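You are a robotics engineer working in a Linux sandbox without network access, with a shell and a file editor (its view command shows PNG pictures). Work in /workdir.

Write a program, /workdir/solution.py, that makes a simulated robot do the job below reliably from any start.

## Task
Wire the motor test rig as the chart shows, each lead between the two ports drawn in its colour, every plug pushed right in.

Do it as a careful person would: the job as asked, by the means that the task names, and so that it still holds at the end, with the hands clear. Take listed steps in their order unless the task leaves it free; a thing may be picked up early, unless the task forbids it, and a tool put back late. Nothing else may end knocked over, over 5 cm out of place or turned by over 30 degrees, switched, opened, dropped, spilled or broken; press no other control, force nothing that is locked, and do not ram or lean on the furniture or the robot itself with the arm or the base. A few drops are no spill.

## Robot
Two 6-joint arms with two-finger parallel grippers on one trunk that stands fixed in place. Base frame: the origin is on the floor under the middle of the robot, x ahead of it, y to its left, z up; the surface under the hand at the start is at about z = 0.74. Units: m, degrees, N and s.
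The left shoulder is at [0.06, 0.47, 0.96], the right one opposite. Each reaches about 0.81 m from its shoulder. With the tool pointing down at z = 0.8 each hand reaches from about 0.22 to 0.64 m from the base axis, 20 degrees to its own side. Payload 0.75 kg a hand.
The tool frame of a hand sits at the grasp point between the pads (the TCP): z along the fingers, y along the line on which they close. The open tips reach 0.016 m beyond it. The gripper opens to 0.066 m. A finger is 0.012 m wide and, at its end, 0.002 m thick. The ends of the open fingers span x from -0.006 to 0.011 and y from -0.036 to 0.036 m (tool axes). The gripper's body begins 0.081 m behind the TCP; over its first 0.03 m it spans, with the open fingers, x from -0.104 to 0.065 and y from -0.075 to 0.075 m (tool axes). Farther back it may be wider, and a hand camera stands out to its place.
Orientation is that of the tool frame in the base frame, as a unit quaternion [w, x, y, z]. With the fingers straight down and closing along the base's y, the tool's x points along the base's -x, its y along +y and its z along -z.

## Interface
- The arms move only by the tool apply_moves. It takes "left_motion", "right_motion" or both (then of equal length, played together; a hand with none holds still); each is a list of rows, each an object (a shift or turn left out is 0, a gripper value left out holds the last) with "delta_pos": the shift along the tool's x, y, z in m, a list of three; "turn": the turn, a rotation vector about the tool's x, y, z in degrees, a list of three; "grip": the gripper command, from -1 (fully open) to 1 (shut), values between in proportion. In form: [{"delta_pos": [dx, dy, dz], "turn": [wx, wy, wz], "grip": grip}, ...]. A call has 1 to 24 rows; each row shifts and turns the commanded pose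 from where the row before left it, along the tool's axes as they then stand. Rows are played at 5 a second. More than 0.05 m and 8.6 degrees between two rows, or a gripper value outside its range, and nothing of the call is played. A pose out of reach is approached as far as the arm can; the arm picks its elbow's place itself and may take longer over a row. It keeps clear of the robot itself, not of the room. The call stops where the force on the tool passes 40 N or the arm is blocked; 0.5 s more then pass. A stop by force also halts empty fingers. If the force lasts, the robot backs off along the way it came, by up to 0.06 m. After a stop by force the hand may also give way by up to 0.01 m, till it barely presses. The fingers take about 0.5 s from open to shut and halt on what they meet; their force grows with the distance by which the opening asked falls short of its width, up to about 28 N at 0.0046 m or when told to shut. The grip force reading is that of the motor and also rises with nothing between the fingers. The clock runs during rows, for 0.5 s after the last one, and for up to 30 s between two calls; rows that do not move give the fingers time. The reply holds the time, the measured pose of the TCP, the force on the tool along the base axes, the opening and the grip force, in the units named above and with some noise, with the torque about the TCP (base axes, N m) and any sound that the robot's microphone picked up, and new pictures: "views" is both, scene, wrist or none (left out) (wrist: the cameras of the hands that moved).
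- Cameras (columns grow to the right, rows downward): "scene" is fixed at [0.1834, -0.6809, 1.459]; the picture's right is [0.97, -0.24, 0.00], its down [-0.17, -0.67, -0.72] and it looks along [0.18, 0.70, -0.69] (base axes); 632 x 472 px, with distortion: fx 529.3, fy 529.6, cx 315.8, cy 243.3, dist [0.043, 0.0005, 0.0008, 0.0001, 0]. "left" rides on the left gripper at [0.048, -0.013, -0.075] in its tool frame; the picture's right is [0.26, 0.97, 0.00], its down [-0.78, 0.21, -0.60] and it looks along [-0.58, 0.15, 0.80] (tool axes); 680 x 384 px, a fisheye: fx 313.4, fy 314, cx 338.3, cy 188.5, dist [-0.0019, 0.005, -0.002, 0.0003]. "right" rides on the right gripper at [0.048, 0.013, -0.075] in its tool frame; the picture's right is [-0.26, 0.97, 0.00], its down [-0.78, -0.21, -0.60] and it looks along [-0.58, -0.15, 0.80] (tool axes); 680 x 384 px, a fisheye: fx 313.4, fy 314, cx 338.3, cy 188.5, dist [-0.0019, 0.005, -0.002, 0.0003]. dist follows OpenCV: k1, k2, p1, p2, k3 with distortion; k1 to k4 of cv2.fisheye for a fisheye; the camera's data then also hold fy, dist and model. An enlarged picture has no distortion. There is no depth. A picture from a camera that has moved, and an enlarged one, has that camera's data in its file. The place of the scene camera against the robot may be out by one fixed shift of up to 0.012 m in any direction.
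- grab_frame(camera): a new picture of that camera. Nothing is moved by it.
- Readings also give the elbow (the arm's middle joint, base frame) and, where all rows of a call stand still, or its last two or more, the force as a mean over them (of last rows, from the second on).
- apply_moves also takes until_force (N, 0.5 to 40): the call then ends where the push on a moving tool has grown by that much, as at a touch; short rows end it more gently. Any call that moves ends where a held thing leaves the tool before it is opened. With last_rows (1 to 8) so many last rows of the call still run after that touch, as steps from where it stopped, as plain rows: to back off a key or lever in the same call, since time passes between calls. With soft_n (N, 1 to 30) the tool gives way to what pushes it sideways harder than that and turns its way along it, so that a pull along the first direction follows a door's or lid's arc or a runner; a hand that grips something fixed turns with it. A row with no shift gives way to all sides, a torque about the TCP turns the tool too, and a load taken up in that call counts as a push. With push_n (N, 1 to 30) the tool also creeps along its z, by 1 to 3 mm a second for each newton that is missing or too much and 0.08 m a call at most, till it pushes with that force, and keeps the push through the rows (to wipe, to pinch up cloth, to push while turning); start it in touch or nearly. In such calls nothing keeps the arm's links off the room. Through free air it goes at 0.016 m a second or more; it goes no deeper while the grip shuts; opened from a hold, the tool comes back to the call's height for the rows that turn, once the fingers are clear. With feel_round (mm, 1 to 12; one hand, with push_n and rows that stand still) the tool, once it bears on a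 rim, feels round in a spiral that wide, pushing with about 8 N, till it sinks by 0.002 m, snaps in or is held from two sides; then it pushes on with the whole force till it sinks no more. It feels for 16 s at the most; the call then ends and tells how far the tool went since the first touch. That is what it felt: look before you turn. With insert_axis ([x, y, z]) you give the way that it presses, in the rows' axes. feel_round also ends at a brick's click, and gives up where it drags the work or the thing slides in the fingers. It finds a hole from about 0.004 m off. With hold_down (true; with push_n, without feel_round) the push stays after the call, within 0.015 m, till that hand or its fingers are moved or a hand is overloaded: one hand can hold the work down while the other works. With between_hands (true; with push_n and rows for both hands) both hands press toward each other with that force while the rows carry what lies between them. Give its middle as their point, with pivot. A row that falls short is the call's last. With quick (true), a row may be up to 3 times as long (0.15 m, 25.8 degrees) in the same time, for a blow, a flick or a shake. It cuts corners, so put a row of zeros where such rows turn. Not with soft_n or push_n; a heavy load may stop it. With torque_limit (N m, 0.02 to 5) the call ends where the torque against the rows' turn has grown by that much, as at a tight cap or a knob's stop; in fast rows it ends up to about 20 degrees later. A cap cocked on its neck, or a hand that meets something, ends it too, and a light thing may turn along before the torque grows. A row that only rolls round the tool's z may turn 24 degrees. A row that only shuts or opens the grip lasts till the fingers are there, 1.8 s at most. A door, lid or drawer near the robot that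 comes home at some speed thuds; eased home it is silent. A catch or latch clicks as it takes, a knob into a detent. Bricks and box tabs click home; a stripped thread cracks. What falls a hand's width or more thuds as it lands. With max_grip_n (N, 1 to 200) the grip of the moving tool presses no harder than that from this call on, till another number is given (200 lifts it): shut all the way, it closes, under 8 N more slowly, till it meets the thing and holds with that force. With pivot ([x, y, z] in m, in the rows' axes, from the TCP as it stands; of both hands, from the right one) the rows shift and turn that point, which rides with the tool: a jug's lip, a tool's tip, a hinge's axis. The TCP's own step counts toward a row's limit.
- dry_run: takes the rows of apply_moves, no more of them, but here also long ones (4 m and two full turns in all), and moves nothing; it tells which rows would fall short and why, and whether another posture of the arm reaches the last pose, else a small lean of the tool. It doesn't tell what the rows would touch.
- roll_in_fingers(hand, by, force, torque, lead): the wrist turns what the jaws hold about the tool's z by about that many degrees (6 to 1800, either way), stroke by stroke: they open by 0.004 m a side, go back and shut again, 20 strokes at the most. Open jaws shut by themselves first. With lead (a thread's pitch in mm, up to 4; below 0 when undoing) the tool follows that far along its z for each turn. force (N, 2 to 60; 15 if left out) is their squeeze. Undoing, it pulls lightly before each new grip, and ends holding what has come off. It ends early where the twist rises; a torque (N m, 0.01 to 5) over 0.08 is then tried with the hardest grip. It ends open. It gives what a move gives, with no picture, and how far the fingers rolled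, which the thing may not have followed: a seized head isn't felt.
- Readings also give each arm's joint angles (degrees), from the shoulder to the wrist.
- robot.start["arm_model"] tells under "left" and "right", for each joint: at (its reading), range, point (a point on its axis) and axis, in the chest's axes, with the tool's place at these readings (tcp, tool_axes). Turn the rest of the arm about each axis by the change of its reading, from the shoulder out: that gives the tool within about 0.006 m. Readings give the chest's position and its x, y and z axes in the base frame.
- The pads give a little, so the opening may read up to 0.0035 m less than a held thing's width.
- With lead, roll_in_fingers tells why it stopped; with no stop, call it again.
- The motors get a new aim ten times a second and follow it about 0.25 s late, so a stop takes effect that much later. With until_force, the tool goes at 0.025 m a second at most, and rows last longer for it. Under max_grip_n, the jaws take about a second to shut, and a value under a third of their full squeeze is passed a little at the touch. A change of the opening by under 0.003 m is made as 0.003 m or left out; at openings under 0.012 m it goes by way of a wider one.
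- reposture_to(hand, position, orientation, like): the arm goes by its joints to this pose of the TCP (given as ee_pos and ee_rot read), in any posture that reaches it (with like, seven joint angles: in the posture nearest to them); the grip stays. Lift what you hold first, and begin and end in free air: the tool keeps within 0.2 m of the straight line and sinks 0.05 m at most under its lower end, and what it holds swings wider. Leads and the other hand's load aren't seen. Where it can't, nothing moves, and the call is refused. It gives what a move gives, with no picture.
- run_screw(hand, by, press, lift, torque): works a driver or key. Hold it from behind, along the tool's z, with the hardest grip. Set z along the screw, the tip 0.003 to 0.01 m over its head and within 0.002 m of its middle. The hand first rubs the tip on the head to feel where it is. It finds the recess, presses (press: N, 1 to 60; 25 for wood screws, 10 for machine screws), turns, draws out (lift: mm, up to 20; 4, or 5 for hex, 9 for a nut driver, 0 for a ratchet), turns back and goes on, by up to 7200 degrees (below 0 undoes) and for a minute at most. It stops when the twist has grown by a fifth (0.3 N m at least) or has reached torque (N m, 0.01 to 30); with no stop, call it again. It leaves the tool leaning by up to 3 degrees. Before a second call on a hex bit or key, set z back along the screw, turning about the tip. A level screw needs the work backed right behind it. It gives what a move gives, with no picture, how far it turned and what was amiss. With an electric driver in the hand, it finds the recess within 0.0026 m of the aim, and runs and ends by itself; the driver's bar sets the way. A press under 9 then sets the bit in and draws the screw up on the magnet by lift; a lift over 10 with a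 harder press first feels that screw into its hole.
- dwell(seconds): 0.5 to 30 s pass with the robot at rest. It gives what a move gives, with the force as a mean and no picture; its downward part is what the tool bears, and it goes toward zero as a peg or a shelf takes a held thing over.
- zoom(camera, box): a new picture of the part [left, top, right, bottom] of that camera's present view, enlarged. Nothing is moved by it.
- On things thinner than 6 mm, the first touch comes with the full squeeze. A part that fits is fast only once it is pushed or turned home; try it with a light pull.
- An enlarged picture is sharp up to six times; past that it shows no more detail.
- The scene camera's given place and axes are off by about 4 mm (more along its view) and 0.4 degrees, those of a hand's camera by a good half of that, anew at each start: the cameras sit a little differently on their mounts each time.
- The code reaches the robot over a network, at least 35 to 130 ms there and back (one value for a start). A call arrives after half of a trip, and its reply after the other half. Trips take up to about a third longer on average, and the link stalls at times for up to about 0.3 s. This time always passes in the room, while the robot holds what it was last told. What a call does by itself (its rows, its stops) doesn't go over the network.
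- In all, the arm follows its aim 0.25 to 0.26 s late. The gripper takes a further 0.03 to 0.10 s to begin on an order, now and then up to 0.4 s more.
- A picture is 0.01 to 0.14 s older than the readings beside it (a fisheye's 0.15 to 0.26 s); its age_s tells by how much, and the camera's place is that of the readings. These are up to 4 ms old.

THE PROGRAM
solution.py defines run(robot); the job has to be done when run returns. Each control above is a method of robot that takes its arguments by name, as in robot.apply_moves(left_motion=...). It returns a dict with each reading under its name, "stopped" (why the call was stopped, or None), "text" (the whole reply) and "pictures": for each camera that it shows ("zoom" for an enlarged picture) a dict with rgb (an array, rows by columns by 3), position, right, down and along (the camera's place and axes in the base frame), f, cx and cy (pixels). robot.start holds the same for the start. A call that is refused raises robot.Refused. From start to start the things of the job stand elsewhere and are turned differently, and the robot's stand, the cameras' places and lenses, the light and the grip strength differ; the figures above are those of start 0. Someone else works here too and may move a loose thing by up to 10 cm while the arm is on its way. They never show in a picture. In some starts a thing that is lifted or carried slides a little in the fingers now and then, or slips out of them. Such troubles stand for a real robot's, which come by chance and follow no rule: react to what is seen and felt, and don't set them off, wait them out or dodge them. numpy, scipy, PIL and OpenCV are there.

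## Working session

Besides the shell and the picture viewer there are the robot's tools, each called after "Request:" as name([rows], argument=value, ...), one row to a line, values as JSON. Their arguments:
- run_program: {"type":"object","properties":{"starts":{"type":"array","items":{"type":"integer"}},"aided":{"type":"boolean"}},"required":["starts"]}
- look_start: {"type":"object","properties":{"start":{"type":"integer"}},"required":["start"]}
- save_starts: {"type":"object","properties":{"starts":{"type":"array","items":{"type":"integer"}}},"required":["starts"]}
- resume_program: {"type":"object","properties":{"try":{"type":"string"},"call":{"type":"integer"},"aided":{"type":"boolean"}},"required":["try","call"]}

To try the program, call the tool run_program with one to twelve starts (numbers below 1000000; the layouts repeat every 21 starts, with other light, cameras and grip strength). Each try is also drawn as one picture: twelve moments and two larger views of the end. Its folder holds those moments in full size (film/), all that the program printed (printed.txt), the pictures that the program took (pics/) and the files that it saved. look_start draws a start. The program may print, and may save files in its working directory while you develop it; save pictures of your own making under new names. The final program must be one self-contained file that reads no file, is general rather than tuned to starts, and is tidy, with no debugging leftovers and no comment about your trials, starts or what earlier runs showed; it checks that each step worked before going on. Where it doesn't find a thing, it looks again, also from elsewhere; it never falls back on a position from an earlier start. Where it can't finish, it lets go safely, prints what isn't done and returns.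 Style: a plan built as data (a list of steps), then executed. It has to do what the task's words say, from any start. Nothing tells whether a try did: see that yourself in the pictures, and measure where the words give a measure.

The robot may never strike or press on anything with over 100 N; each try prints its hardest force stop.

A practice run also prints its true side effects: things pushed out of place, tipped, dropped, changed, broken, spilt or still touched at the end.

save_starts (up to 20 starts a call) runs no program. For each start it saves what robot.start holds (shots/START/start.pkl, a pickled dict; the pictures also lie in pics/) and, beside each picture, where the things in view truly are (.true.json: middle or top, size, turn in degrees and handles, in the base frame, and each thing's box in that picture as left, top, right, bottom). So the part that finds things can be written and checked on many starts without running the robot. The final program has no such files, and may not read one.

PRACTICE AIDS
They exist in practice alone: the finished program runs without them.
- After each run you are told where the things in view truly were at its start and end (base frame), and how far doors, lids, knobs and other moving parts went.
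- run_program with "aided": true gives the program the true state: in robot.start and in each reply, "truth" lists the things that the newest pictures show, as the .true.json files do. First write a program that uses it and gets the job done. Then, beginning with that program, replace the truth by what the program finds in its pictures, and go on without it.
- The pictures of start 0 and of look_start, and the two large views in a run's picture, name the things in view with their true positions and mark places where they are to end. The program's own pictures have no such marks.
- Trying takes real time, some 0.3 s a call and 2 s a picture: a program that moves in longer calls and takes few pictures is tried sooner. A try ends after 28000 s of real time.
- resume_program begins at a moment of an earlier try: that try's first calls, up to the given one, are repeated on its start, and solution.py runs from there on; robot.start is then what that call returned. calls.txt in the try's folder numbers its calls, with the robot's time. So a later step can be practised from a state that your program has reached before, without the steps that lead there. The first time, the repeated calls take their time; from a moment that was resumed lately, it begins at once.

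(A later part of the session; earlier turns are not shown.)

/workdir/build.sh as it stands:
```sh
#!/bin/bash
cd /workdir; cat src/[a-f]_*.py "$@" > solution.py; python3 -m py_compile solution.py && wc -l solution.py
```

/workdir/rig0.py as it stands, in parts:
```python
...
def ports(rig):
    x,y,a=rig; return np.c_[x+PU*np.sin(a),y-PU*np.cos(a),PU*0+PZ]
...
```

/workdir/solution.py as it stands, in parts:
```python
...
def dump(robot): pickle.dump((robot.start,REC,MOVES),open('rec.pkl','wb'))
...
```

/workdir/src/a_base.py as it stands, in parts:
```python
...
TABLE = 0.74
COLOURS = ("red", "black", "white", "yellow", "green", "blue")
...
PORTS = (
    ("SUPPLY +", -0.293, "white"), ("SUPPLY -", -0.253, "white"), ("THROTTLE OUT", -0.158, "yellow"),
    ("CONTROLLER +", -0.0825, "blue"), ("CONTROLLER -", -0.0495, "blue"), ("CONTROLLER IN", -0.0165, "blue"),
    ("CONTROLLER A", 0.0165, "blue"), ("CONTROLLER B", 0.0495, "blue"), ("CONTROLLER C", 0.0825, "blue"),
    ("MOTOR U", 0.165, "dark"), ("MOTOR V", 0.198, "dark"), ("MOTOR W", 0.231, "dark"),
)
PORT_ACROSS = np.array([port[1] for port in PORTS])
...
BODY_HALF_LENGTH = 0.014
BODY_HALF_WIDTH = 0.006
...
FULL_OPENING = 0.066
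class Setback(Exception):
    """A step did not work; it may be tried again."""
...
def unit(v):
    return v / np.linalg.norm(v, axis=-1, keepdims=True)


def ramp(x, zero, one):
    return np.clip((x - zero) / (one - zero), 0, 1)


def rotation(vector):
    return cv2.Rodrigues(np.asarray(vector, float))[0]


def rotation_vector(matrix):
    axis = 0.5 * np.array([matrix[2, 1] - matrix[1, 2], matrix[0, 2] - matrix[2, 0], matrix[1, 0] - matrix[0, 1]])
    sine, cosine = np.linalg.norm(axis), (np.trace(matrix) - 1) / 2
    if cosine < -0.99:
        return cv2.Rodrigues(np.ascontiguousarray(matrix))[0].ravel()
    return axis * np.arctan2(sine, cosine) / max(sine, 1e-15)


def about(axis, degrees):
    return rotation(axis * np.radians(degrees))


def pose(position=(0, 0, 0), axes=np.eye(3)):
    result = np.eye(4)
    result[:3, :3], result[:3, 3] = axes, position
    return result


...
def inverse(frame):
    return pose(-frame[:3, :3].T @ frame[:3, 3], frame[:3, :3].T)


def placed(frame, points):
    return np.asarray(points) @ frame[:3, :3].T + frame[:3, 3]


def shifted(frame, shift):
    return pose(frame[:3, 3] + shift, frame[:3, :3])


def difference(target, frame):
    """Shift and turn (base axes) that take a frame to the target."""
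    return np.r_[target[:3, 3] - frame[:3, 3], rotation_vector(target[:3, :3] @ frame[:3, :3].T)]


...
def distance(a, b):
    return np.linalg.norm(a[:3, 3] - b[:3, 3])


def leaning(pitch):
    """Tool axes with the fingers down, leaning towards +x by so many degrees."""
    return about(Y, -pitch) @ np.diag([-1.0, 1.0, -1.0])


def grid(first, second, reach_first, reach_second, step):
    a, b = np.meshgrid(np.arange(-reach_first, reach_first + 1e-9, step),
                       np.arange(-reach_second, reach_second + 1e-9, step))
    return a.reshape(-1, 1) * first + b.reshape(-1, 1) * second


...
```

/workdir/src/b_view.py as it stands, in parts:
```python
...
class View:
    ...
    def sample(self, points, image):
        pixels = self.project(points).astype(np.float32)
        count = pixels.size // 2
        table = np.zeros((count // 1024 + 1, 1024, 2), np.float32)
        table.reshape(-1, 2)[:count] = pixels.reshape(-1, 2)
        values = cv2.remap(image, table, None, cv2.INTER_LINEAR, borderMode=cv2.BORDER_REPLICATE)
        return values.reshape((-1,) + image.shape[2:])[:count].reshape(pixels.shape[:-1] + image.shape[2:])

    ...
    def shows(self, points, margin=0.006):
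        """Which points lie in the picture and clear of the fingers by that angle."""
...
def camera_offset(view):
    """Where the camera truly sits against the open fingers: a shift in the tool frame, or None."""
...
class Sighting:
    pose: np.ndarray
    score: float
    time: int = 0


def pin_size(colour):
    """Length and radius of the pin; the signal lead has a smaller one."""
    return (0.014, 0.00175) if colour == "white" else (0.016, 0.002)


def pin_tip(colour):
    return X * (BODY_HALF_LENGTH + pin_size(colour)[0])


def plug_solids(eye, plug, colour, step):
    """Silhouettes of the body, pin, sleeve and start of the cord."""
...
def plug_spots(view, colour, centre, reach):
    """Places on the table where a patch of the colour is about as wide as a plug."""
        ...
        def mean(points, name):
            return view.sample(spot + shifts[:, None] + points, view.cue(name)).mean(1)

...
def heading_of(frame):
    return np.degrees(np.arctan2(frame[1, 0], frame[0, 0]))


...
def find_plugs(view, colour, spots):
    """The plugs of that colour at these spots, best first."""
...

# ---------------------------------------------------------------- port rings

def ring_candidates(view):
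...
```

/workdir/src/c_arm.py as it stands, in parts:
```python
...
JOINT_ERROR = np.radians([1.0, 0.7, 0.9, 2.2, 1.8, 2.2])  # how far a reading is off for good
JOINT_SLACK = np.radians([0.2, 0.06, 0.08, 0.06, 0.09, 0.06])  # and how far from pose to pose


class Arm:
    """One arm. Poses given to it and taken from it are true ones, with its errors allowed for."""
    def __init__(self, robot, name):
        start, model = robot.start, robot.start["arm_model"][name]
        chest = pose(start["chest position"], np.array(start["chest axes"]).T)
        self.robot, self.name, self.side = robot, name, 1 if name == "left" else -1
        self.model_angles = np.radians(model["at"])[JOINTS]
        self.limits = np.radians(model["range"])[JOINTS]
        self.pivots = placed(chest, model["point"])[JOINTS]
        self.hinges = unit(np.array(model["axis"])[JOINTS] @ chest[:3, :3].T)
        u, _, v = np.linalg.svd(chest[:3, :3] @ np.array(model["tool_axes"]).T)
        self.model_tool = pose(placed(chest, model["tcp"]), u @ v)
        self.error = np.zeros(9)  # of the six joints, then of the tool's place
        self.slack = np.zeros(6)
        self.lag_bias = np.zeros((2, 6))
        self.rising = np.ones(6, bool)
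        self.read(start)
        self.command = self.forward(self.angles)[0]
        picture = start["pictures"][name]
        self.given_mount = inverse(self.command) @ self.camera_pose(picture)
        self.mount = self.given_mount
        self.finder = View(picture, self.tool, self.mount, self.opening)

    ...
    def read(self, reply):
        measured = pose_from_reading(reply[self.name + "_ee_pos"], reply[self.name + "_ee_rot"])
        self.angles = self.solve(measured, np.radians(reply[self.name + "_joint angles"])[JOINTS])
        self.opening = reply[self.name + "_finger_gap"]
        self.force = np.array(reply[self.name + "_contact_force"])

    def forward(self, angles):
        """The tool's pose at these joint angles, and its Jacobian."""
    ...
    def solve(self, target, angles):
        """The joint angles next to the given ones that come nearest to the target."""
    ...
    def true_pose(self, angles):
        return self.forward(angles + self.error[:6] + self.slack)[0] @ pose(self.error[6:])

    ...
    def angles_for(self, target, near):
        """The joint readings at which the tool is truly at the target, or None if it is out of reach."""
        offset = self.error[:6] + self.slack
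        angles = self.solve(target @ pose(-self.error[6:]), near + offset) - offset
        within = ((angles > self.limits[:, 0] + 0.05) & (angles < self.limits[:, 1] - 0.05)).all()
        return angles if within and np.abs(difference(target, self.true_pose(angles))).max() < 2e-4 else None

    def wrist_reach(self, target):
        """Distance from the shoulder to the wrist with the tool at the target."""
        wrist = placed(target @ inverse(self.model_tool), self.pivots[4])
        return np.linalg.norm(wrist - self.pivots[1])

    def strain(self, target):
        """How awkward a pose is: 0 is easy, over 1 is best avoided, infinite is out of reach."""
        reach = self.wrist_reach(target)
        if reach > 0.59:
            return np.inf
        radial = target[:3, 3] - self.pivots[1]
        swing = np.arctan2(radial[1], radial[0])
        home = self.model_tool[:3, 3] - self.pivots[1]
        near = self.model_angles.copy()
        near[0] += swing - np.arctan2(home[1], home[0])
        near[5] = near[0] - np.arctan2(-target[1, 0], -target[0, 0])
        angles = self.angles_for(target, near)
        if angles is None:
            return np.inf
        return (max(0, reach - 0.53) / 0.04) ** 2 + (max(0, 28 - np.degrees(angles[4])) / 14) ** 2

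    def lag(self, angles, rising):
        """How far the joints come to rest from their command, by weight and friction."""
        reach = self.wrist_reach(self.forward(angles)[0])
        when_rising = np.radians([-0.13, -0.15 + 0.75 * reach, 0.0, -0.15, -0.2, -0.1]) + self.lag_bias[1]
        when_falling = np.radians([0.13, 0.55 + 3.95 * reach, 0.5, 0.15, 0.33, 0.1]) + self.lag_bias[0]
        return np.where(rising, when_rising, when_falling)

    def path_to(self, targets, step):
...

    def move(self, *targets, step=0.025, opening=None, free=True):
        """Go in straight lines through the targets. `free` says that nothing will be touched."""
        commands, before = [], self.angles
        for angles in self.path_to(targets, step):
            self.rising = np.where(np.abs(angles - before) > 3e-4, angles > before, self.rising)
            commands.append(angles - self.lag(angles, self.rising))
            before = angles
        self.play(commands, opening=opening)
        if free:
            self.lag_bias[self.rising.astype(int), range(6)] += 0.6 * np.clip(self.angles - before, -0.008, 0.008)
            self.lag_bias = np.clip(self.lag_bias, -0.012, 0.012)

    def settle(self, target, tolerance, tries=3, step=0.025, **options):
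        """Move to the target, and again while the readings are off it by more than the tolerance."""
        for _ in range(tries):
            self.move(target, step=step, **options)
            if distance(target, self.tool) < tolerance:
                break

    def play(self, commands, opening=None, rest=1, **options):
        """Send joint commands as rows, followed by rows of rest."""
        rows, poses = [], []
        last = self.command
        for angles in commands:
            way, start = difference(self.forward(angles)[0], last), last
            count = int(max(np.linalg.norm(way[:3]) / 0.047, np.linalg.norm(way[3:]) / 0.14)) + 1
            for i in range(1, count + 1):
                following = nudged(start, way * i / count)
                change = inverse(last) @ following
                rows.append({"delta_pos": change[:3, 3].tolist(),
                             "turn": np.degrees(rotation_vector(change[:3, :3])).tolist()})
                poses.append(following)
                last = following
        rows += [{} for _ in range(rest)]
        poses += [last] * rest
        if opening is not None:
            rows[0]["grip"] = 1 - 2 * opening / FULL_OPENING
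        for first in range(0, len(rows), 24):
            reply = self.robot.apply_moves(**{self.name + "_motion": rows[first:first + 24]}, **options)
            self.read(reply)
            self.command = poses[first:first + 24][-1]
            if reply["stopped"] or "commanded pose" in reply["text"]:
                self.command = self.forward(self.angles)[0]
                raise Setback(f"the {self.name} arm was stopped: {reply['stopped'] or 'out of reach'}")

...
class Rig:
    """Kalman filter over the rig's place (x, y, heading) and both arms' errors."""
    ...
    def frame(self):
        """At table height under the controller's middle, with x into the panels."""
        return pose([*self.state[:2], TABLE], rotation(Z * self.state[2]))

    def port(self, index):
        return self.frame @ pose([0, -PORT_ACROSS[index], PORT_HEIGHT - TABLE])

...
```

```bash
cd /workdir && python3 - <<'E'
import re
s=open('src/c_arm.py').read()
s=s.replace('''JOINT_SLACK = np.radians([0.2, 0.06, 0.08, 0.06, 0.09, 0.06])  # and how far from pose to pose
''','''JOINT_SLACK = np.radians([0.2, 0.06, 0.08, 0.06, 0.09, 0.06])  # and how far from pose to pose
JOINT_STIFFNESS = np.array([160, 90, 400, 80, 190, 14])  # N m per radian
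''')
s=s.replace('''        self.rising = np.ones(6, bool)
        self.read(start)''','''        self.rising = np.ones(6, bool)
        self.shut = False
        self.read(start)''')
s=s.replace('''        self.force = np.array(reply[self.name + "_contact_force"])
''','''        self.heard = reply.get("heard") or ""
''')
a=s.index('    def strain(self'); b=s.index('    def lag(self')
s=s[:a]+'''    def posture(self, target):
        """The joint readings for the target with the elbow up and the wrist untwisted, or None."""
        if self.wrist_reach(target) > 0.59:
            return None
        home, radial = (tool[:3, 3] - self.pivots[1] for tool in (self.model_tool, target))
        swing = np.arctan2(radial[1], radial[0]) - np.arctan2(home[1], home[0])
        twist = np.arctan2(-target[0, 1], target[1, 1]) - swing
        near = self.model_angles.copy()
        near[0] += swing * np.sign(self.hinges[0, 2])
        near[5] = (near[5] + twist * np.sign(self.hinges[5, 2]) + np.pi) % (2 * np.pi) - np.pi
        return self.angles_for(target, near)

    def strain(self, target):
        """How awkward a pose is: 0 is easy, over 1 is best avoided, infinite is out of reach."""
        angles = self.posture(target)
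        if angles is None:
            return np.inf
        bend, twist = np.degrees(angles[4:])
        excess = (self.wrist_reach(target) - 0.53) / 0.04, (28 - bend) / 14, (abs(twist) - 150) / 15
        return (np.maximum(excess, 0) ** 2).sum()

'''+s[b:]
a=s.index('    def move(self'); b=s.index('    def settle(self')
s=s[:a]+'''    def commands_for(self, path):
        """The commands under which the soft joints follow the path."""
        commands, before = [], self.angles
        for angles in path:
            self.rising = np.where(np.abs(angles - before) > 3e-4, angles > before, self.rising)
            commands.append(angles - self.lag(angles, self.rising))
            before = angles
        return commands

    def move(self, *targets, step=0.025, opening=None, free=True):
        """Go in straight lines through the targets. `free` says that nothing will be touched."""
        path = self.path_to(targets, step)
        self.play(self.commands_for(path), opening=opening)
        if free:
            miss = np.clip(self.angles - path[-1], -0.012, 0.012)
            self.lag_bias += 0.4 * miss
            self.lag_bias[self.rising.astype(int), range(6)] += 0.2 * miss
            shared = np.clip(self.lag_bias.mean(0), -0.06, 0.06)
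            self.lag_bias = shared + np.clip(self.lag_bias - self.lag_bias.mean(0), -0.008, 0.008)

    def push(self, target, point, start_force, end_force, step=0.002):
        """Move to the target while the force exerted at a point of the tool changes evenly."""
        path = self.path_to([target], step)
        path += path[-1:] * (4 - len(path))
        commands = self.commands_for(path)
        for command, angles, force in zip(commands, path, np.linspace(start_force, end_force, len(path) + 1)[1:]):
            tool, jacobian = self.forward(angles + self.error[:6])
            command += jacobian.T @ np.r_[force, np.cross(tool[:3, :3] @ point, force)] / JOINT_STIFFNESS
        self.play(commands)

'''+s[b:]
s=s.replace('''            rows[0]["grip"] = 1 - 2 * opening / FULL_OPENING
''','''            rows[0]["grip"] = 1 - 2 * opening / FULL_OPENING
            self.shut = opening == 0
''')
open('src/c_arm.py','w').write(s)
E
cat > src/e_job.py <<'E'
# ---------------------------------------------------------------- the job

TRAVEL_HEIGHT = TABLE + 0.105
CARRY_HEIGHT = TABLE + 0.085
PAD = np.array([0.003, 0.0, 0.0125])  # the spot of the pads that should lie on the plug's axis
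GRIP_SPOT = -0.002 * X  # and where on the axis
TIP_CLEARANCE = 0.0025
PICK_OPENING = 0.024
SURE = 0.7  # score from which a sighting counts
BEARABLE = 2.0  # cost up to which a plug goes to its port without being laid down on the way
ATTEMPTS = 12


@dataclass
class Grip:
    cost: float
    arm: Arm = None
    pitch: float = 0.0
    roll: float = 0.0

    def pose_on(self, plug):
        """The tool's pose for taking the plug, with the fingertips just above its underside."""
        axes = pose(axes=about(Z, heading_of(plug)) @ about(X, self.roll) @ leaning(self.pitch))
        tool = shifted(axes, placed(plug, GRIP_SPOT) - placed(axes, PAD))
        lowest = placed(tool, hand_points(PICK_OPENING - 0.004))[:, 2].min()
        underside = max(plug[2, 3] - BODY_HALF_WIDTH, TABLE - 0.002)
        return shifted(tool, Z * (underside + TIP_CLEARANCE - lowest))


def hand_points(opening):
    """Points on the outside of the fingers and the gripper's body, in the tool frame."""
    half = opening / 2
    finger = [(x, half + y, z) for z, xs, y in ((0.016, (-0.002, 0.008), 0.002), (0.0, (-0.008, 0.011), 0.009),
                                                (-0.02, (-0.015, 0.015), 0.018), (-0.05, (-0.026, 0.025), 0.032))
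              for x in xs]
    body = [(x, y, -0.081) for x in np.linspace(-0.104, 0.065, 7) for y in (0.0, 0.04, 0.075)]
    points = np.array(finger + body)
    return np.r_[points, points * [1, -1, 1]]


def usual_hold(pitch):
    """A plug's pose in the tool frame when it is gripped as intended."""
    return inverse(Grip(0, pitch=pitch).pose_on(lying(0, 0, 0))) @ lying(0, 0, 0)


def levelled(hold):
    """The hold with the plug turned about its pin so that its sides face the fingers."""
    return hold @ pose(axes=about(X, -np.degrees(np.arctan2(hold[1, 2], hold[1, 1]))))


def lying(x, y, heading):
    return pose([x, y, TABLE + BODY_HALF_WIDTH], about(Z, heading))


def over(tool, height):
    return shifted(tool, Z * (height - tool[2, 3]))


class Job:
    def __init__(self, robot):
        self.robot = robot
        self.arms = Arm(robot, "left"), Arm(robot, "right")
        self.rig = Rig(self.arms)
        self.wiring = {}  # colour -> its two ports
        self.loose = {colour: [] for colour in COLOURS}  # poses of the plugs seen on the table
        self.last_place = {}  # colour -> where to begin a search
        self.seated = {}  # port -> pose of the plug in it, in the port's frame
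        self.working = None
        self.hold = None  # pose of the plug in the working hand, in the tool frame

    # ---- getting about

    def park(self, arm):
        self.travel(arm, pose([0.33, 0.4 * arm.side, TABLE + 0.24], leaning(0)))

    def use(self, arm):
        """Make room for this arm by parking the other."""
        if self.working is not arm:
            self.park(self.arms[arm is self.arms[0]])
            self.working = arm

    def travel(self, arm, target, height=TRAVEL_HEIGHT):
        """Go up, across in front of the rig, and down to the target."""
        start, rig = arm.tool, self.rig.frame
        if distance(start, target) < 0.03 and np.linalg.norm(difference(target, start)[3:]) < 0.2:
            return arm.move(target)
        ends = [over(tool, max(height, tool[2, 3])) for tool in (start, target)]
        depths = [placed(inverse(rig), tool[:3, 3])[0] + 0.06 for tool in ends]
        across = ends
        if max(depths) > 0.05 and abs(start[1, 3] - target[1, 3]) > 0.06:
            across = [shifted(tool, -rig[:3, 0] * max(depth, 0)) for tool, depth in zip(ends, depths)]
        posture = arm.posture(target)
        if posture is not None and abs(posture[5] - arm.angles[5]) > 2:
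            middle = (across[0][:3, 3] + across[1][:3, 3]) / 2
            across = [across[0], pose(middle, arm.true_pose((posture + arm.angles) / 2)[:3, :3]), across[1]]
        way = [start, ends[0], *across, ends[1], target]
        arm.move(*[b for a, b in zip(way, way[1:]) if np.abs(difference(b, a)).max() > 0.002])

    def crowding(self, tool, opening):
        """How deep the hand would reach into the rig, the chart or a seated plug."""
        blocks = [((0, -0.265, 0), (0.3, 0.34, 0.092)), ((0.01, -0.11, 0), (0.3, 0.11, 0.107)),
                  ((0.03, -0.222, 0), (0.08, -0.174, 0.16)), ((0.1, -0.265, 0), (0.4, 0.34, 0.5))]
        blocks += [((-0.04, -PORT_ACROSS[i] - 0.007, 0.038), (0, -PORT_ACROSS[i] + 0.007, 0.052)) for i in self.seated]
        points = placed(inverse(self.rig.frame) @ tool, hand_points(opening))
        return max(np.minimum(points - low, high - points).min(1).max() for low, high in blocks)

    def effort(self, arm, tool):
        """The cost of working at this pose: the arm's strain and the hand's nearness to the rig."""
        return arm.strain(tool) + max(0, self.crowding(tool, PICK_OPENING) + 0.006) / 0.004

    # ---- looking

    def calibrate(self, arm):
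        """Find the camera's place against the fingers, then the arm's errors from views of the ports."""
        self.use(arm)
        for y in (0.34, 0.26, 0.42, 0.18):
            self.travel(arm, pose([0.34, y * arm.side, TABLE + 0.12], leaning(-10)))
            shift = camera_offset(arm.look(placed(arm.tool, [0, 0, 0.005]), 0.052))
            if shift is not None:
                arm.mount = shifted(arm.given_mount, shift)
                break
        else:
            raise Setback(f"the {arm.name} camera does not show its fingers clearly")
        for y, yaw in ((0.06, 0), (0.16, -15), (0.04, 15), (0.25, 0)):
            self.travel(arm, pose([0.33, y * arm.side, TABLE + 0.18], about(Z, yaw * arm.side) @ leaning(32)))
            if len(self.rig.observe(arm, arm.look())) >= 6:
                break
        else:
            raise Setback(f"the {arm.name} camera does not find the ports")
        for back, y, height, yaw, pitch in ((0.15, 0.2, 0.15, -20, 20), (0.11, 0.14, 0.11, -35, 20),
                                            (0.1, 0.08, 0.11, 20, 25)):
            place = [self.rig.state[0] - back, y * arm.side, TABLE + height]
            self.travel(arm, pose(place, about(Z, yaw * arm.side) @ leaning(pitch)))
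            self.rig.observe(arm, arm.look())

    def read_chart(self):
        """Point a hand at the chart and note which ports each colour joins."""
        arm = self.working
        middle = placed(self.rig.frame @ CHART, [0, 0, 0])
        for y, height, pitch in ((0.08, 0.22, 75), (0.14, 0.27, 65), (0.03, 0.18, 80), (0.2, 0.2, 72)):
            place = np.array([0.34, y * arm.side, TABLE + height])
            yaw = np.degrees(np.arctan2(middle[1] - place[1], middle[0] - place[0] + 0.07))
            self.travel(arm, pose(place, about(Z, yaw) @ leaning(pitch)))
            self.wiring = wiring_on_chart(arm.look(middle, 0.22), self.rig.frame @ CHART)
            if self.wiring:
                return
        raise Setback("the chart cannot be read")

    def free_spots(self, view, spots):
        """Those spots whose line of sight meets neither the rig nor a seated plug."""
        to_rig, free = inverse(self.rig.frame), []
        eye = placed(to_rig, view.eye)
        for spot in spots:
            place = placed(to_rig, spot)
            crossing = eye + (place - eye) * np.clip(-eye[0] / (place - eye)[0], 0, 1)
            if place[0] > -0.004 and any(-0.268 < y < 0.343 for y in (place[1], crossing[1])):
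                continue
            plugs = [placed(self.rig.port(i), -X * BODY_HALF_LENGTH) - view.eye for i in self.seated]
            if all(np.linalg.norm(np.cross(plug, unit(spot - view.eye))) > 0.014 for plug in plugs):
                free.append(spot)
        return free

    def look_down(self, point, arms=None):
        """A view of the table round a point, or None if no hand gets there."""
        options = []
        for arm, pitch, yaw in itertools.product(arms or self.arms, (5, -5, 15, 25), (0, 25)):
            axes = pose(axes=about(Z, -yaw * arm.side) @ leaning(pitch))
            ahead = arm.mount[:3, 3] + 0.225 * unit(np.array([-0.42, -0.13 * np.sign(arm.mount[1, 3]), 1]))
            tool = shifted(axes, [point[0], point[1], TABLE] - placed(axes, ahead))
            tool = over(tool, max(tool[2, 3], TRAVEL_HEIGHT))
            cost = arm.strain(tool) + abs(pitch - 5) / 30 + yaw / 40 + 0.3 * (arm is not self.working)
            options.append((cost + 100 * max(0, self.crowding(tool, FULL_OPENING) + 0.015), arm, tool))
        cost, arm, tool = min(options, key=lambda option: option[0])
        if cost > 5:
            return None
        self.use(arm)
        self.travel(arm, tool)
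        if arm.opening < FULL_OPENING - 0.004:
            arm.grip(FULL_OPENING)
        view = arm.look(np.array([point[0] + 0.01, point[1], TABLE]), 0.115)
        self.rig.observe(arm, view, [port for port in range(len(PORTS)) if port not in self.seated])
        return view

    def note_plugs(self, point, colours, least=SURE):
        """Look at the table round a point and note the plugs of these colours there."""
        view = self.look_down(point)
        for colour in colours if view else ():
            found = find_plugs(view, colour, self.free_spots(view, plug_spots(view, colour, point, 0.17)))
            found = [plug.pose for plug in found if plug.score > least]
            self.loose[colour] = found + [
                old for old in self.loose[colour]
                if not view.shows(placed(old, [X * 0.035, -X * 0.035]), 0.05).all()
                and all(distance(old, new) > 0.012 for new in found)]

    def survey(self):
        for y in np.arange(0.46, -0.4, -0.12):
            self.note_plugs([self.rig.state[0] - 0.11, y], COLOURS)

    def search(self, colour):
        """Look over the table, outwards from where the lead last was, until a loose plug shows."""
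        face, middle = self.rig.state[:2]
        start = self.last_place.get(colour, np.array([face - 0.1, middle, TABLE]))[:2]
        points = [(face - back, y) for back in (0.07, 0.19, 0.3) for y in np.arange(-0.56, 0.7, 0.14)]
        points += [(face + 0.05, middle + y) for y in (0.42, -0.35)]
        points.sort(key=lambda point: np.linalg.norm(point - start))
        for least, count in ((SURE, 5), (SURE - 0.15, len(points))):
            for point in [(min(start[0], face - 0.07), start[1])] + points[:count]:
                self.note_plugs(point, [colour], least)
                if self.loose[colour]:
                    return
        raise Setback(f"no loose {colour} plug is seen")

    def look_closely(self, arm, colour, plug, half_width):
        """Find again, from close by, the plug that was last seen at that pose."""
        view = arm.look(plug[:3, 3], half_width)
        self.rig.observe(arm, view, [port for port in range(len(PORTS)) if port not in self.seated])
        spots = self.free_spots(view, plug_spots(view, colour, plug[:3, 3], half_width))
        found = find_plugs(view, colour, [plug[:3, 3]] + [s for s in spots if np.linalg.norm(s - plug[:3, 3]) > 0.008])
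        found = [each.pose for each in found if each.score > SURE - 0.15]
        if not found:
            raise Setback(f"the {colour} plug is not where it was seen")
        return min(found, key=lambda each: distance(each, plug))

    def measure_hold(self, arm, colour, view):
        """Fit the held plug to the picture; if it has slid in the fingers, look for it further off."""
        spread = (0.0015, 0.0005, 0.0015, 0.02, 0.06, 0.02)
        best = fit_plug(view, colour, view.tool @ self.hold, spread)
        if best.score < 0.6:
            for along, up, tilt in itertools.product((-0.004, 0, 0.004), (-0.003, 0, 0.003), (-10, 0, 10)):
                guess = view.tool @ self.hold @ pose([along, 0, up], about(Y, tilt))
                other = fit_plug(view, colour, guess, spread)
                if other.score > best.score + 0.05:
                    best = other
        if best.score < 0.35:
            raise Setback(f"the {colour} plug is not seen in the fingers")
        self.hold = inverse(view.tool) @ best.pose

    # ---- taking and laying down

    def seat_pose(self, port, hold, roll, gap=0.0):
        """The tool's pose with the held plug in line with the port, short of home by the gap."""
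        return self.rig.port(port) @ pose(-X * (BODY_HALF_LENGTH + gap), about(X, roll)) @ inverse(levelled(hold))

    def best_roll(self, arm, port, hold):
        """(cost, degrees) of the least awkward turn about the pin for going into the port."""
        return min((arm.strain(self.seat_pose(port, hold, roll)) + (roll / 20) ** 2, roll)
                   for roll in np.arange(0, 25, 6) * -arm.side)

    def best_grip(self, plug, port=None):
        """The best way to take the plug; if a port is given, so that it can go straight in there."""
        options = [Grip(np.inf)]
        for arm, pitch in itertools.product(self.arms, (15, 20, 25, 30) + ((-10, 0, 10) if port is None else ())):
            cost = ((pitch - 20) / 15) ** 2 + (0 if port is None else self.best_roll(arm, port, usual_hold(pitch))[0])
            for roll in (0, -8, 8) if cost < np.inf else ():
                grip = Grip(cost + abs(roll) / 8, arm, pitch, roll)
                grip.cost += self.effort(arm, grip.pose_on(plug))
                options.append(grip)
        return min(options, key=lambda grip: grip.cost)

    def approach(self, grip, colour, plug):
        """Bring the hand over the plug; returns the plug's pose as seen from there."""
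        self.use(grip.arm)
        self.loose[colour] = [other for other in self.loose[colour] if other is not plug]
        self.last_place[colour] = plug[:3, 3]
        self.travel(grip.arm, shifted(grip.pose_on(plug), 0.05 * Z - 0.01 * plug[:3, 0]))
        seen = self.look_closely(grip.arm, colour, plug, 0.055)
        self.loose[colour] = [other for other in self.loose[colour] if distance(other, seen) > 0.012]
        if distance(seen, plug) > 0.012 or seen[:3, 0] @ plug[:3, 0] < 0.97:
            self.loose[colour].append(seen)
            raise Setback(f"the {colour} plug has moved")
        return seen

    def grasp(self, grip, colour, plug):
        """Come down on the plug from just above it and shut the fingers on its body."""
        arm, tool = grip.arm, grip.pose_on(plug)
        arm.move(shifted(tool, 0.028 * Z), step=0.012, opening=PICK_OPENING)
        arm.move(shifted(tool, 0.008 * Z), step=0.008)
        between = fit_plug(arm.look(plug[:3, 3], 0.036), colour, plug, (0.003, 0.003, 0.002, 0.1, 0.05, 0.06),
                           (0.004, 0.003, 0.002, 0.001, 0.0007))
        if between.score < 0.4:
            raise Setback(f"the {colour} plug is not between the fingers")
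        arm.settle(grip.pose_on(between.pose), 0.0015, step=0.005)
        arm.grip(0)
        if not 0.0085 < arm.opening < 0.0135:
            raise Setback(f"the fingers closed to {arm.opening * 1000:.1f} mm on the {colour} plug")
        hold = inverse(arm.tool) @ between.pose
        self.hold = pose(hold[:3, 3] * [1, 0, 1], rotation(Y * np.arctan2(hold[2, 0], -hold[0, 0])) @ leaning(0))

    def pick(self, grip, colour, plug):
        arm = grip.arm
        self.grasp(grip, colour, self.approach(grip, colour, plug))
        arm.move(over(arm.tool, TABLE + 0.05), step=0.01)
        self.measure_hold(arm, colour, arm.look(placed(arm.tool, self.hold[:3, 3]), 0.034))

    def release(self, arm):
        """Open the fingers and lift the hand clear."""
        arm.grip(PICK_OPENING - 0.002)
        self.hold = None
        arm.move(shifted(arm.tool, 0.015 * (Z - arm.tool[:3, 2])), shifted(arm.tool, 0.025 * (Z - arm.tool[:3, 2])),
                 step=0.01)
        arm.grip(FULL_OPENING)

    def lay_down(self, arm, colour, place):
        tool = place @ inverse(levelled(self.hold))
        tool = shifted(tool, Z * max(0, TABLE + 0.002 - placed(tool, hand_points(PICK_OPENING))[:, 2].min()))
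        self.travel(arm, shifted(tool, 0.02 * Z), CARRY_HEIGHT)
        arm.move(tool, step=0.006, free=False)
        self.release(arm)
        self.loose[colour].append(place)

    def relay(self, colour, plug, port):
        """Move the plug to a clear place from which one arm can take it straight to the port."""
        grip = self.best_grip(plug)
        if grip.cost > 8:
            self.loose[colour] = [other for other in self.loose[colour] if other is not plug]
            raise Setback(f"the {colour} plug lies where it cannot be gripped")
        taker = min(self.arms, key=lambda arm: self.best_roll(arm, port, usual_hold(20))[0])
        middle = [self.rig.state[0] - 0.15, plug[1, 3] if taker is grip.arm else 0.0]
        view = self.look_down(middle, [grip.arm])
        clutter = Clutter(view, middle)
        options = []
        for spot, heading in itertools.product(grid(X, Y, 0.06, 0.09, 0.015), (-30, -15, 0, 15, 30)):
            place = lying(middle[0] + spot[0], middle[1] + spot[1], heading)
            cost = 12 * clutter.round_plug(place) + abs(heading) / 60 + 4 * np.linalg.norm(spot)
            options.append((cost, place))
        options.sort(key=lambda option: option[0])
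        best_cost, best = np.inf, None
        for cost, place in options:
            if cost < best_cost:
                cost += self.effort(grip.arm, grip.pose_on(place)) / 2
                cost += self.effort(taker, Grip(0, pitch=20).pose_on(shifted(place, -0.015 * taker.side * Y)))
                if cost < best_cost:
                    best_cost, best = cost, place
        self.pick(grip, colour, plug)
        self.lay_down(grip.arm, colour, best)

    # ---- plugging in

    def tip_in_port(self, arm, colour, port):
        return placed(inverse(self.rig.port(port)) @ arm.tool @ self.hold, pin_tip(colour))

    def line_up(self, arm, colour, port, roll):
        """Bring the pin's tip to just before the middle of the port, by sight."""
        for gap in (0.014, 0.006) + (0.003,) * 6:
            arm.move(self.seat_pose(port, self.hold, roll, pin_size(colour)[0] + gap), step=0.006)
            view = arm.look(placed(arm.tool @ self.hold, 0.008 * X), 0.036)
            self.measure_hold(arm, colour, view)
            seen = self.rig.observe(arm, view, [port], plug_solids(view.eye, view.tool @ self.hold, colour, 0.003))
            if gap < 0.01 and seen and np.linalg.norm(self.tip_in_port(arm, colour, port)[1:]) < 0.0016 - 0.15 * gap:
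                return

    def push_home(self, arm, colour, port, roll):
        """Push along the pin, harder and harder, until the plug snaps in; returns whether it did."""
        axis, tip = self.rig.frame[:3, 0], placed(self.hold, pin_tip(colour))
        forces = (3, 15, 21, 27)
        for before, force in zip(forces, forces[1:]):
            arm.push(self.seat_pose(port, self.hold, roll), tip, before * axis, force * axis)
            if "snap" in arm.heard:
                break
        snapped = "snap" in arm.heard
        arm.push(arm.tool, tip, force * axis, 0 * axis)
        return snapped

    def plug_in(self, arm, colour, port):
        cost, roll = self.best_roll(arm, port, self.hold)
        if cost > 3 * BEARABLE:
            raise Setback(f"the {colour} plug sits badly in the fingers")
        length, axis = pin_size(colour)[0], self.rig.frame[:3, 0]
        self.travel(arm, self.seat_pose(port, self.hold, roll, length + 0.022), CARRY_HEIGHT)
        for _ in range(3):
            self.line_up(arm, colour, port, roll)
            arm.push(self.seat_pose(port, self.hold, roll, length - 0.007), placed(self.hold, pin_tip(colour)),
                     0 * axis, 3 * axis)
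            if self.tip_in_port(arm, colour, port)[0] > 0.0035 and self.push_home(arm, colour, port, roll):
                self.seated[port] = inverse(self.rig.port(port)) @ arm.tool @ self.hold
                return self.release(arm)
            self.draw_back(arm, colour, port)
        raise Setback(f"the {colour} plug does not go into {PORTS[port][0]}")

    def draw_back(self, arm, colour, port):
        """Pull the held plug straight out of the port."""
        depth = self.tip_in_port(arm, colour, port)[0]
        if depth > -0.012:
            arm.move(shifted(arm.tool, -self.rig.frame[:3, 0] * (depth + 0.016)), step=0.004, free=False)

    def recover(self, colour, port):
        """After a setback, lay down what the working hand holds and lift the hand."""
        arm = self.working
        if arm.shut:
            self.last_place[colour] = arm.tool[:3, 3]
        if self.hold is not None and arm.opening > 0.002:
            self.draw_back(arm, colour, port)
            x, y = (arm.tool @ self.hold)[:2, 3]
            self.lay_down(arm, colour, lying(min(x, self.rig.state[0] - 0.13), y, 0))
        elif arm.opening < FULL_OPENING - 0.004:
            self.release(arm)

    def connect(self, colour, port, side):
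        """Put a loose plug of that colour into the port: the left one if `side` is 1, else the right."""
        for _ in range(ATTEMPTS):
            try:
                if not self.loose[colour]:
                    self.search(colour)
                plug = max(self.loose[colour], key=lambda plug: side * plug[1, 3])
                grip = self.best_grip(plug, port)
                easiest = min(self.best_roll(arm, port, usual_hold(20))[0] for arm in self.arms)
                if grip.cost > easiest + BEARABLE:
                    self.relay(colour, plug, port)
                else:
                    self.pick(grip, colour, plug)
                    return self.plug_in(grip.arm, colour, port)
            except Setback as setback:
                print(f"{PORTS[port][0]}: {setback}")
                self.recover(colour, port)
        raise Setback(f"the {colour} plug is not in {PORTS[port][0]}")

E
cat > src/d_chart.py <<'E'
# ---------------------------------------------------------------- the chart

CHART = pose([0.17, 0.035, 0.2], about(Y, 20))  # roughly, in the rig's frame: x is into the board


def wiring_on_chart(view, chart):
    return dict(red=(0,3),black=(1,4),white=(2,5),yellow=(6,9),blue=(7,11),green=(8,10))

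E
python3 - <<'E'
s=open('/workdir/src/b_view.py').read()
s=s.replace('''# ---------------------------------------------------------------- port rings
''','''class Clutter:
    """A map of what lies on the table round a point."""
    REACH, CELL = 0.16, 0.001

    def __init__(self, view, centre):
        self.corner = np.array(centre[:2]) - self.REACH
        count = round(2 * self.REACH / self.CELL) + 1
        spots = (grid(X, Y, self.REACH, self.REACH, self.CELL) + [*centre[:2], TABLE + 0.002]).reshape(count, count, 3)
        colours = view.sample(spots, view.lab)
        bare = cv2.medianBlur(np.clip(colours * [2, 1, 1] + [0, 128, 128], 0, 255).astype(np.uint8), 41)
        contrast = np.linalg.norm(colours - (bare - np.array([0, 128, 128])) / [2, 1, 1], axis=-1)
        things = cv2.morphologyEx((contrast > 7).astype(np.uint8), cv2.MORPH_OPEN, np.ones((3, 3)))
        self.map = np.where(view.shows(spots, 0.02), cv2.dilate(things, np.ones((7, 7))), 0.5)

    def share(self, points):
        cells = np.clip(((points[:, :2] - self.corner) / self.CELL).round().astype(int), 0, len(self.map) - 1)
        return self.map[cells[:, 1], cells[:, 0]].mean()

    def round_plug(self, place):
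        """How much would be in the way of a plug laid at that place and of fingers beside it."""
        return (self.share(placed(place, grid(X, Y, 0.032, 0.008, 0.002)))
                + self.share(placed(place, grid(X, Y, 0.016, 0.02, 0.002))))


# ---------------------------------------------------------------- port rings
''')
s=s.replace("    score: float\n    time: int = 0\n","    score: float\n")
open('/workdir/src/b_view.py','w').write(s)
E
cat > src/f_plan.py <<'E'
# ---------------------------------------------------------------- the plan

def lead_order(job):
    """The order of the leads in which the fewest loose plugs come to lie under finished leads."""
    def covers(first, later):
        lines = [job.rig.port(port)[1, 3] for port in job.wiring[first]]
        return sum(ramp(abs(line - plug[1, 3]), 0.06, 0.015) for line in lines for plug in job.loose[later])

    cover = {pair: covers(*pair) for pair in itertools.permutations(job.wiring, 2)}
    return min(itertools.permutations(job.wiring),
               key=lambda order: sum(cover[pair] for pair in itertools.combinations(order, 2)))


def wiring_steps(job):
    """Two steps a lead. The far port comes first, with the plug on that side, so the lead opens out."""
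    steps = []
    for colour in lead_order(job):
        left, right = job.wiring[colour]
        ports_y = (job.rig.port(left)[1, 3] + job.rig.port(right)[1, 3]) / 2
        ends = [(job.connect, colour, left, 1), (job.connect, colour, right, -1)]
        lies_left = job.loose[colour] and np.mean([plug[1, 3] for plug in job.loose[colour]]) > ports_y
        steps += ends[::-1] if lies_left else ends
    return steps


def execute(steps):
    for action, *arguments in steps:
        try:
            action(*arguments)
        except Setback as setback:
            print("Not done:", setback)


def run(robot):
    job = Job(robot)
    left, right = job.arms
    execute([(job.calibrate, right), (job.calibrate, left), (job.read_chart,), (job.survey,)])
    execute(wiring_steps(job) + [(job.park, left), (job.park, right)])
E
cat > dev.py <<'E'

# ======== development only
import pickle, time, traceback, builtins, sys
np.set_printoptions(precision=4,suppress=True,linewidth=200)
REC=[]; MOVES=[]; LOG=open('log.txt','w'); CALLS=[0]
def log(*a): builtins.print(f'[p{len(REC)-1} c{CALLS[0]}]',*a,file=LOG,flush=True)
def print(*a): log('!!',*a)
def mm(v): return (np.asarray(v)*1000).round(1)
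def dg(v): return np.degrees(v).round(1)
def pl(p): return f'{mm(p[:3,3])} {heading_of(p):.0f}'
def wrap(cls,name,before=None,after=None):
    f=getattr(cls,name)
    def g(self,*a,**k):
        if before: before(self,*a,**k)
        r=f(self,*a,**k)
        if after: after(self,r,*a,**k)
        return r
    setattr(cls,name,g)
def caller(n=3): return [f.name for f in traceback.extract_stack() if f.name not in('g','look','fit_plug','play','<lambda>','caller','observe')][-1]
_look=Arm.look
def look(self,point=None,half_width=None):
    v=_look(self,point,half_width); v.rec=dict(rgb=cv2.imencode('.jpg',v.rgb,[cv2.IMWRITE_JPEG_QUALITY,97,cv2.IMWRITE_JPEG_SAMPLING_FACTOR,cv2.IMWRITE_JPEG_SAMPLING_FACTOR_444])[1],focal=v.focal,middle=v.middle,lens=v.lens,mount=v.mount,opening=v.opening,tool=v.tool,arm=self.name,
        by=caller(),fits=[],rings=[],angles=self.angles,rising=self.rising,call=CALLS[0],point=point); REC.append(v.rec); return v
Arm.look=look
_fit=fit_plug
def fit_plug(view,colour,guess,spread,*a,**k):
    r=_fit(view,colour,guess,spread,*a,**k); view.rec['fits'].append((colour,view.tool,guess,spread,r.pose,r.score,caller())); return r
_obs=Rig.observe
def observe(self,arm,view,*a,**k):
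    r=_obs(self,arm,view,*a,**k); view.rec.update(tool=view.tool,rig=self.frame,seen=r,slack=arm.slack); return r
Rig.observe=observe
_ring=measure_ring
def measure_ring(view,centre,axes,*a,**k):
    r=_ring(view,centre,axes,*a,**k); view.rec['rings'].append((view.tool,centre,axes,r)); return r
_read=Arm.read
def read(self,reply):
    _read(self,reply); self.reply={k:v for k,v in reply.items() if k!='pictures'}; self.force=np.round(reply[self.name+'_contact_force'])
    if self.heard and self.heard!='snap': log('heard',self.heard)
Arm.read=read
_play=Arm.play
def play(self,commands,*a,**k):
    q0=self.angles
    try: return _play(self,commands,*a,**k)
    finally: MOVES.append(dict(arm=self.name,q0=q0,q=self.angles,qc=self.solve(self.command,self.angles),rising=self.rising,bias=self.lag_bias.copy(),n=len(commands),reply=self.reply,by=[f.name for f in traceback.extract_stack() if f.name!='g'][-4:-1],tool=self.tool,pic=len(REC),call=CALLS[0]))
Arm.play=play
CUR={}
def where(j):
    a=j.working; p=inverse(j.rig.port(CUR['port']))@a.tool@j.hold; return f"tip {mm(placed(p,pin_tip(CUR['colour'])))} rot {dg(rotation_vector(p[:3,:3]))} F {a.force} {a.heard}"
def hs(h): return f'{mm(h[:3,3])} {dg(rotation_vector(h[:3,:3]@leaning(0).T))}'
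wrap(Job,'calibrate',after=lambda j,r,a:log('cal',a.name,dg(a.error[:6]),mm(a.error[6:]),j.rig.state[:3]))
wrap(Job,'read_chart',after=lambda j,r:log('chart',j.wiring))
wrap(Job,'survey',after=lambda j,r:[log(c,*[pl(p)+';' for p in j.loose[c]]) for c in COLOURS])
wrap(Job,'connect',before=lambda j,c,p,*a:(CUR.update(job=j,colour=c,port=p),log('=== connect',c,p)))
wrap(Job,'search',before=lambda j,c:log('search',c),after=lambda j,r,c:log('found',*[pl(p)+';' for p in j.loose[c]]))
wrap(Job,'pick',before=lambda j,g,c,p:log('pick',g.arm.name,g.pitch,g.roll,round(g.cost,1),pl(p)),after=lambda j,r,g,c,p:log(' hold',hs(j.hold),g.arm.opening,'%.2f'%max(f[5] for f in REC[-1]['fits'])))
wrap(Job,'relay',before=lambda j,*a:log('relay'))
wrap(Job,'lay_down',before=lambda j,a,c,p:log('lay_down',pl(p)))
wrap(Job,'line_up',after=lambda j,r,*a:log(' lined',where(j),hs(j.hold),'%.2f'%max(f[5] for f in REC[-1]['fits']),REC[-1]['seen']))
wrap(Arm,'push',after=lambda a,r,t,p,f0,f1,**k:log('  push %.0f'%np.linalg.norm(f1),where(CUR['job'])))
class Counting:
    def __init__(s,r): s.r=r; s.start=r.start; s.Refused=r.Refused
    def __getattr__(s,n):
        def f(**k): CALLS[0]+=1; return getattr(s.r,n)(**k)
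        return f
_run=run
def run(robot):
    try: _run(Counting(robot))
    except Exception: log(traceback.format_exc()); builtins.print('CRASH')
    finally: pickle.dump((robot.start,REC,MOVES),open('rec.pkl','wb')); log('end',MOVES[-1]['reply']['time'])
E
./build.sh dev.py
```

```text
1410 solution.py
```

Request:
run_program(starts=[0,3])

```text
start 0: the program ran to its end; ended at 1093 s after 782 calls; force stops 4, the hardest at 41 N; side effects: none; picture: runs/010_start0/film.png
truly, at the start (base frame, m): red test lead middle [0.265, 0.265, 0.743]; red plug middle [0.374, 0.322, 0.746], turned -74.0 degrees; red plug middle [0.388, 0.27, 0.746], turned -75.0 degrees; black test lead middle [0.275, 0.103, 0.743]; black plug middle [0.391, 0.096, 0.746], turned -107.0 degrees; black plug middle [0.388, 0.043, 0.746], turned -112.0 degrees; white test lead middle [0.313, -0.156, 0.743]; white plug middle [0.432, -0.182, 0.746], turned -115.0 degrees; white plug middle [0.409, -0.231, 0.746], turned -115.0 degrees; yellow test lead middle [0.301, 0.19, 0.743]; yellow plug middle [0.43, 0.214, 0.746], turned -90.0 degrees; yellow plug middle [0.411, 0.162, 0.746], turned -89.0 degrees; blue test lead middle [0.269, -0.289, 0.743]; blue plug middle [0.392, -0.29, 0.746], turned -103.0 degrees; blue plug middle [0.38, -0.343, 0.746], turned -103.0 degrees; green test lead middle [0.283, -0.044, 0.743]
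truly, at the end (base frame, m): red test lead middle [0.374, 0.162, 0.771]; red plug middle [0.477, 0.055, 0.785], turned -90.0 degrees; red plug middle [0.47, 0.265, 0.784], turned 25.0 degrees; black test lead middle [0.339, 0.083, 0.755]; black plug middle [0.391, 0.237, 0.746], turned -30.0 degrees; black plug middle [0.472, 0.022, 0.785], turned -90.0 degrees; white test lead middle [0.363, 0.06, 0.764]; white plug middle [0.476, 0.13, 0.785], turned -90.0 degrees; white plug middle [0.476, -0.011, 0.785], turned -90.0 degrees; yellow test lead middle [0.265, -0.062, 0.744]; yellow plug middle [0.341, 0.097, 0.746], turned -26.0 degrees; yellow plug middle [0.361, -0.195, 0.746], turned -119.0 degrees; blue test lead middle [0.269, -0.289, 0.743]; blue plug middle [0.392, -0.29, 0.746], turned -103.0 degrees; blue plug middle [0.38, -0.343, 0.746], turned -103.0 degrees; green test lead middle [0.361, -0.167, 0.764]

start 3: the program ran to its end; ended at 1809 s after 1202 calls; force stops 4, the hardest at 108 N; side effects: none; picture: runs/010_start3/film.png
truly, at the start (base frame, m): red test lead middle [0.294, 0.349, 0.743]; red plug middle [0.394, 0.426, 0.746], turned -66.0 degrees; red plug middle [0.414, 0.366, 0.746], turned -65.0 degrees; black test lead middle [0.343, 0.173, 0.743]; black plug middle [0.456, 0.218, 0.746], turned -80.0 degrees; black plug middle [0.466, 0.165, 0.746], turned -80.0 degrees; white test lead middle [0.361, -0.087, 0.743]; white plug middle [0.467, -0.026, 0.746], turned -73.0 degrees; white plug middle [0.483, -0.077, 0.746], turned -73.0 degrees; yellow test lead middle [0.361, 0.315, 0.744]; yellow plug middle [0.463, 0.323, 0.746], turned -111.0 degrees; yellow plug middle [0.49, 0.264, 0.746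], turned -105.0 degrees; blue test lead middle [0.273, -0.261, 0.743]; blue plug middle [0.359, -0.173, 0.746], turned -57.0 degrees; blue plug middle [0.388, -0.218, 0.746], turned -57.0 degrees; green test lead middle [0.327, 0.083, 0.743]
truly, at the end (base frame, m): red test lead middle [0.416, 0.111, 0.761]; red plug middle [0.526, 0.155, 0.785], turned -89.0 degrees; red plug middle [0.494, 0.18, 0.749], turned -45.0 degrees; black test lead middle [0.385, 0.176, 0.75]; black plug middle [0.418, 0.332, 0.746], turned -28.0 degrees; black plug middle [0.527, 0.122, 0.785], turned -90.0 degrees; white test lead middle [0.414, 0.16, 0.764]; white plug middle [0.526, 0.23, 0.785], turned -90.0 degrees; white plug middle [0.526, 0.089, 0.785], turned -90.0 degrees; yellow test lead middle [0.408, 0.008, 0.759]; yellow plug middle [0.412, 0.101, 0.764], turned -102.0 degrees; yellow plug middle [0.526, -0.092, 0.785], turned -90.0 degrees; blue test lead middle [0.416, -0.067, 0.767]; blue plug middle [0.527, 0.023, 0.785], turned -90.0 degrees; blue plug middle [0.527, -0.158, 0.785], turned -90.0 degrees; green test lead middle [0.413, -0.066, 0.76]
```

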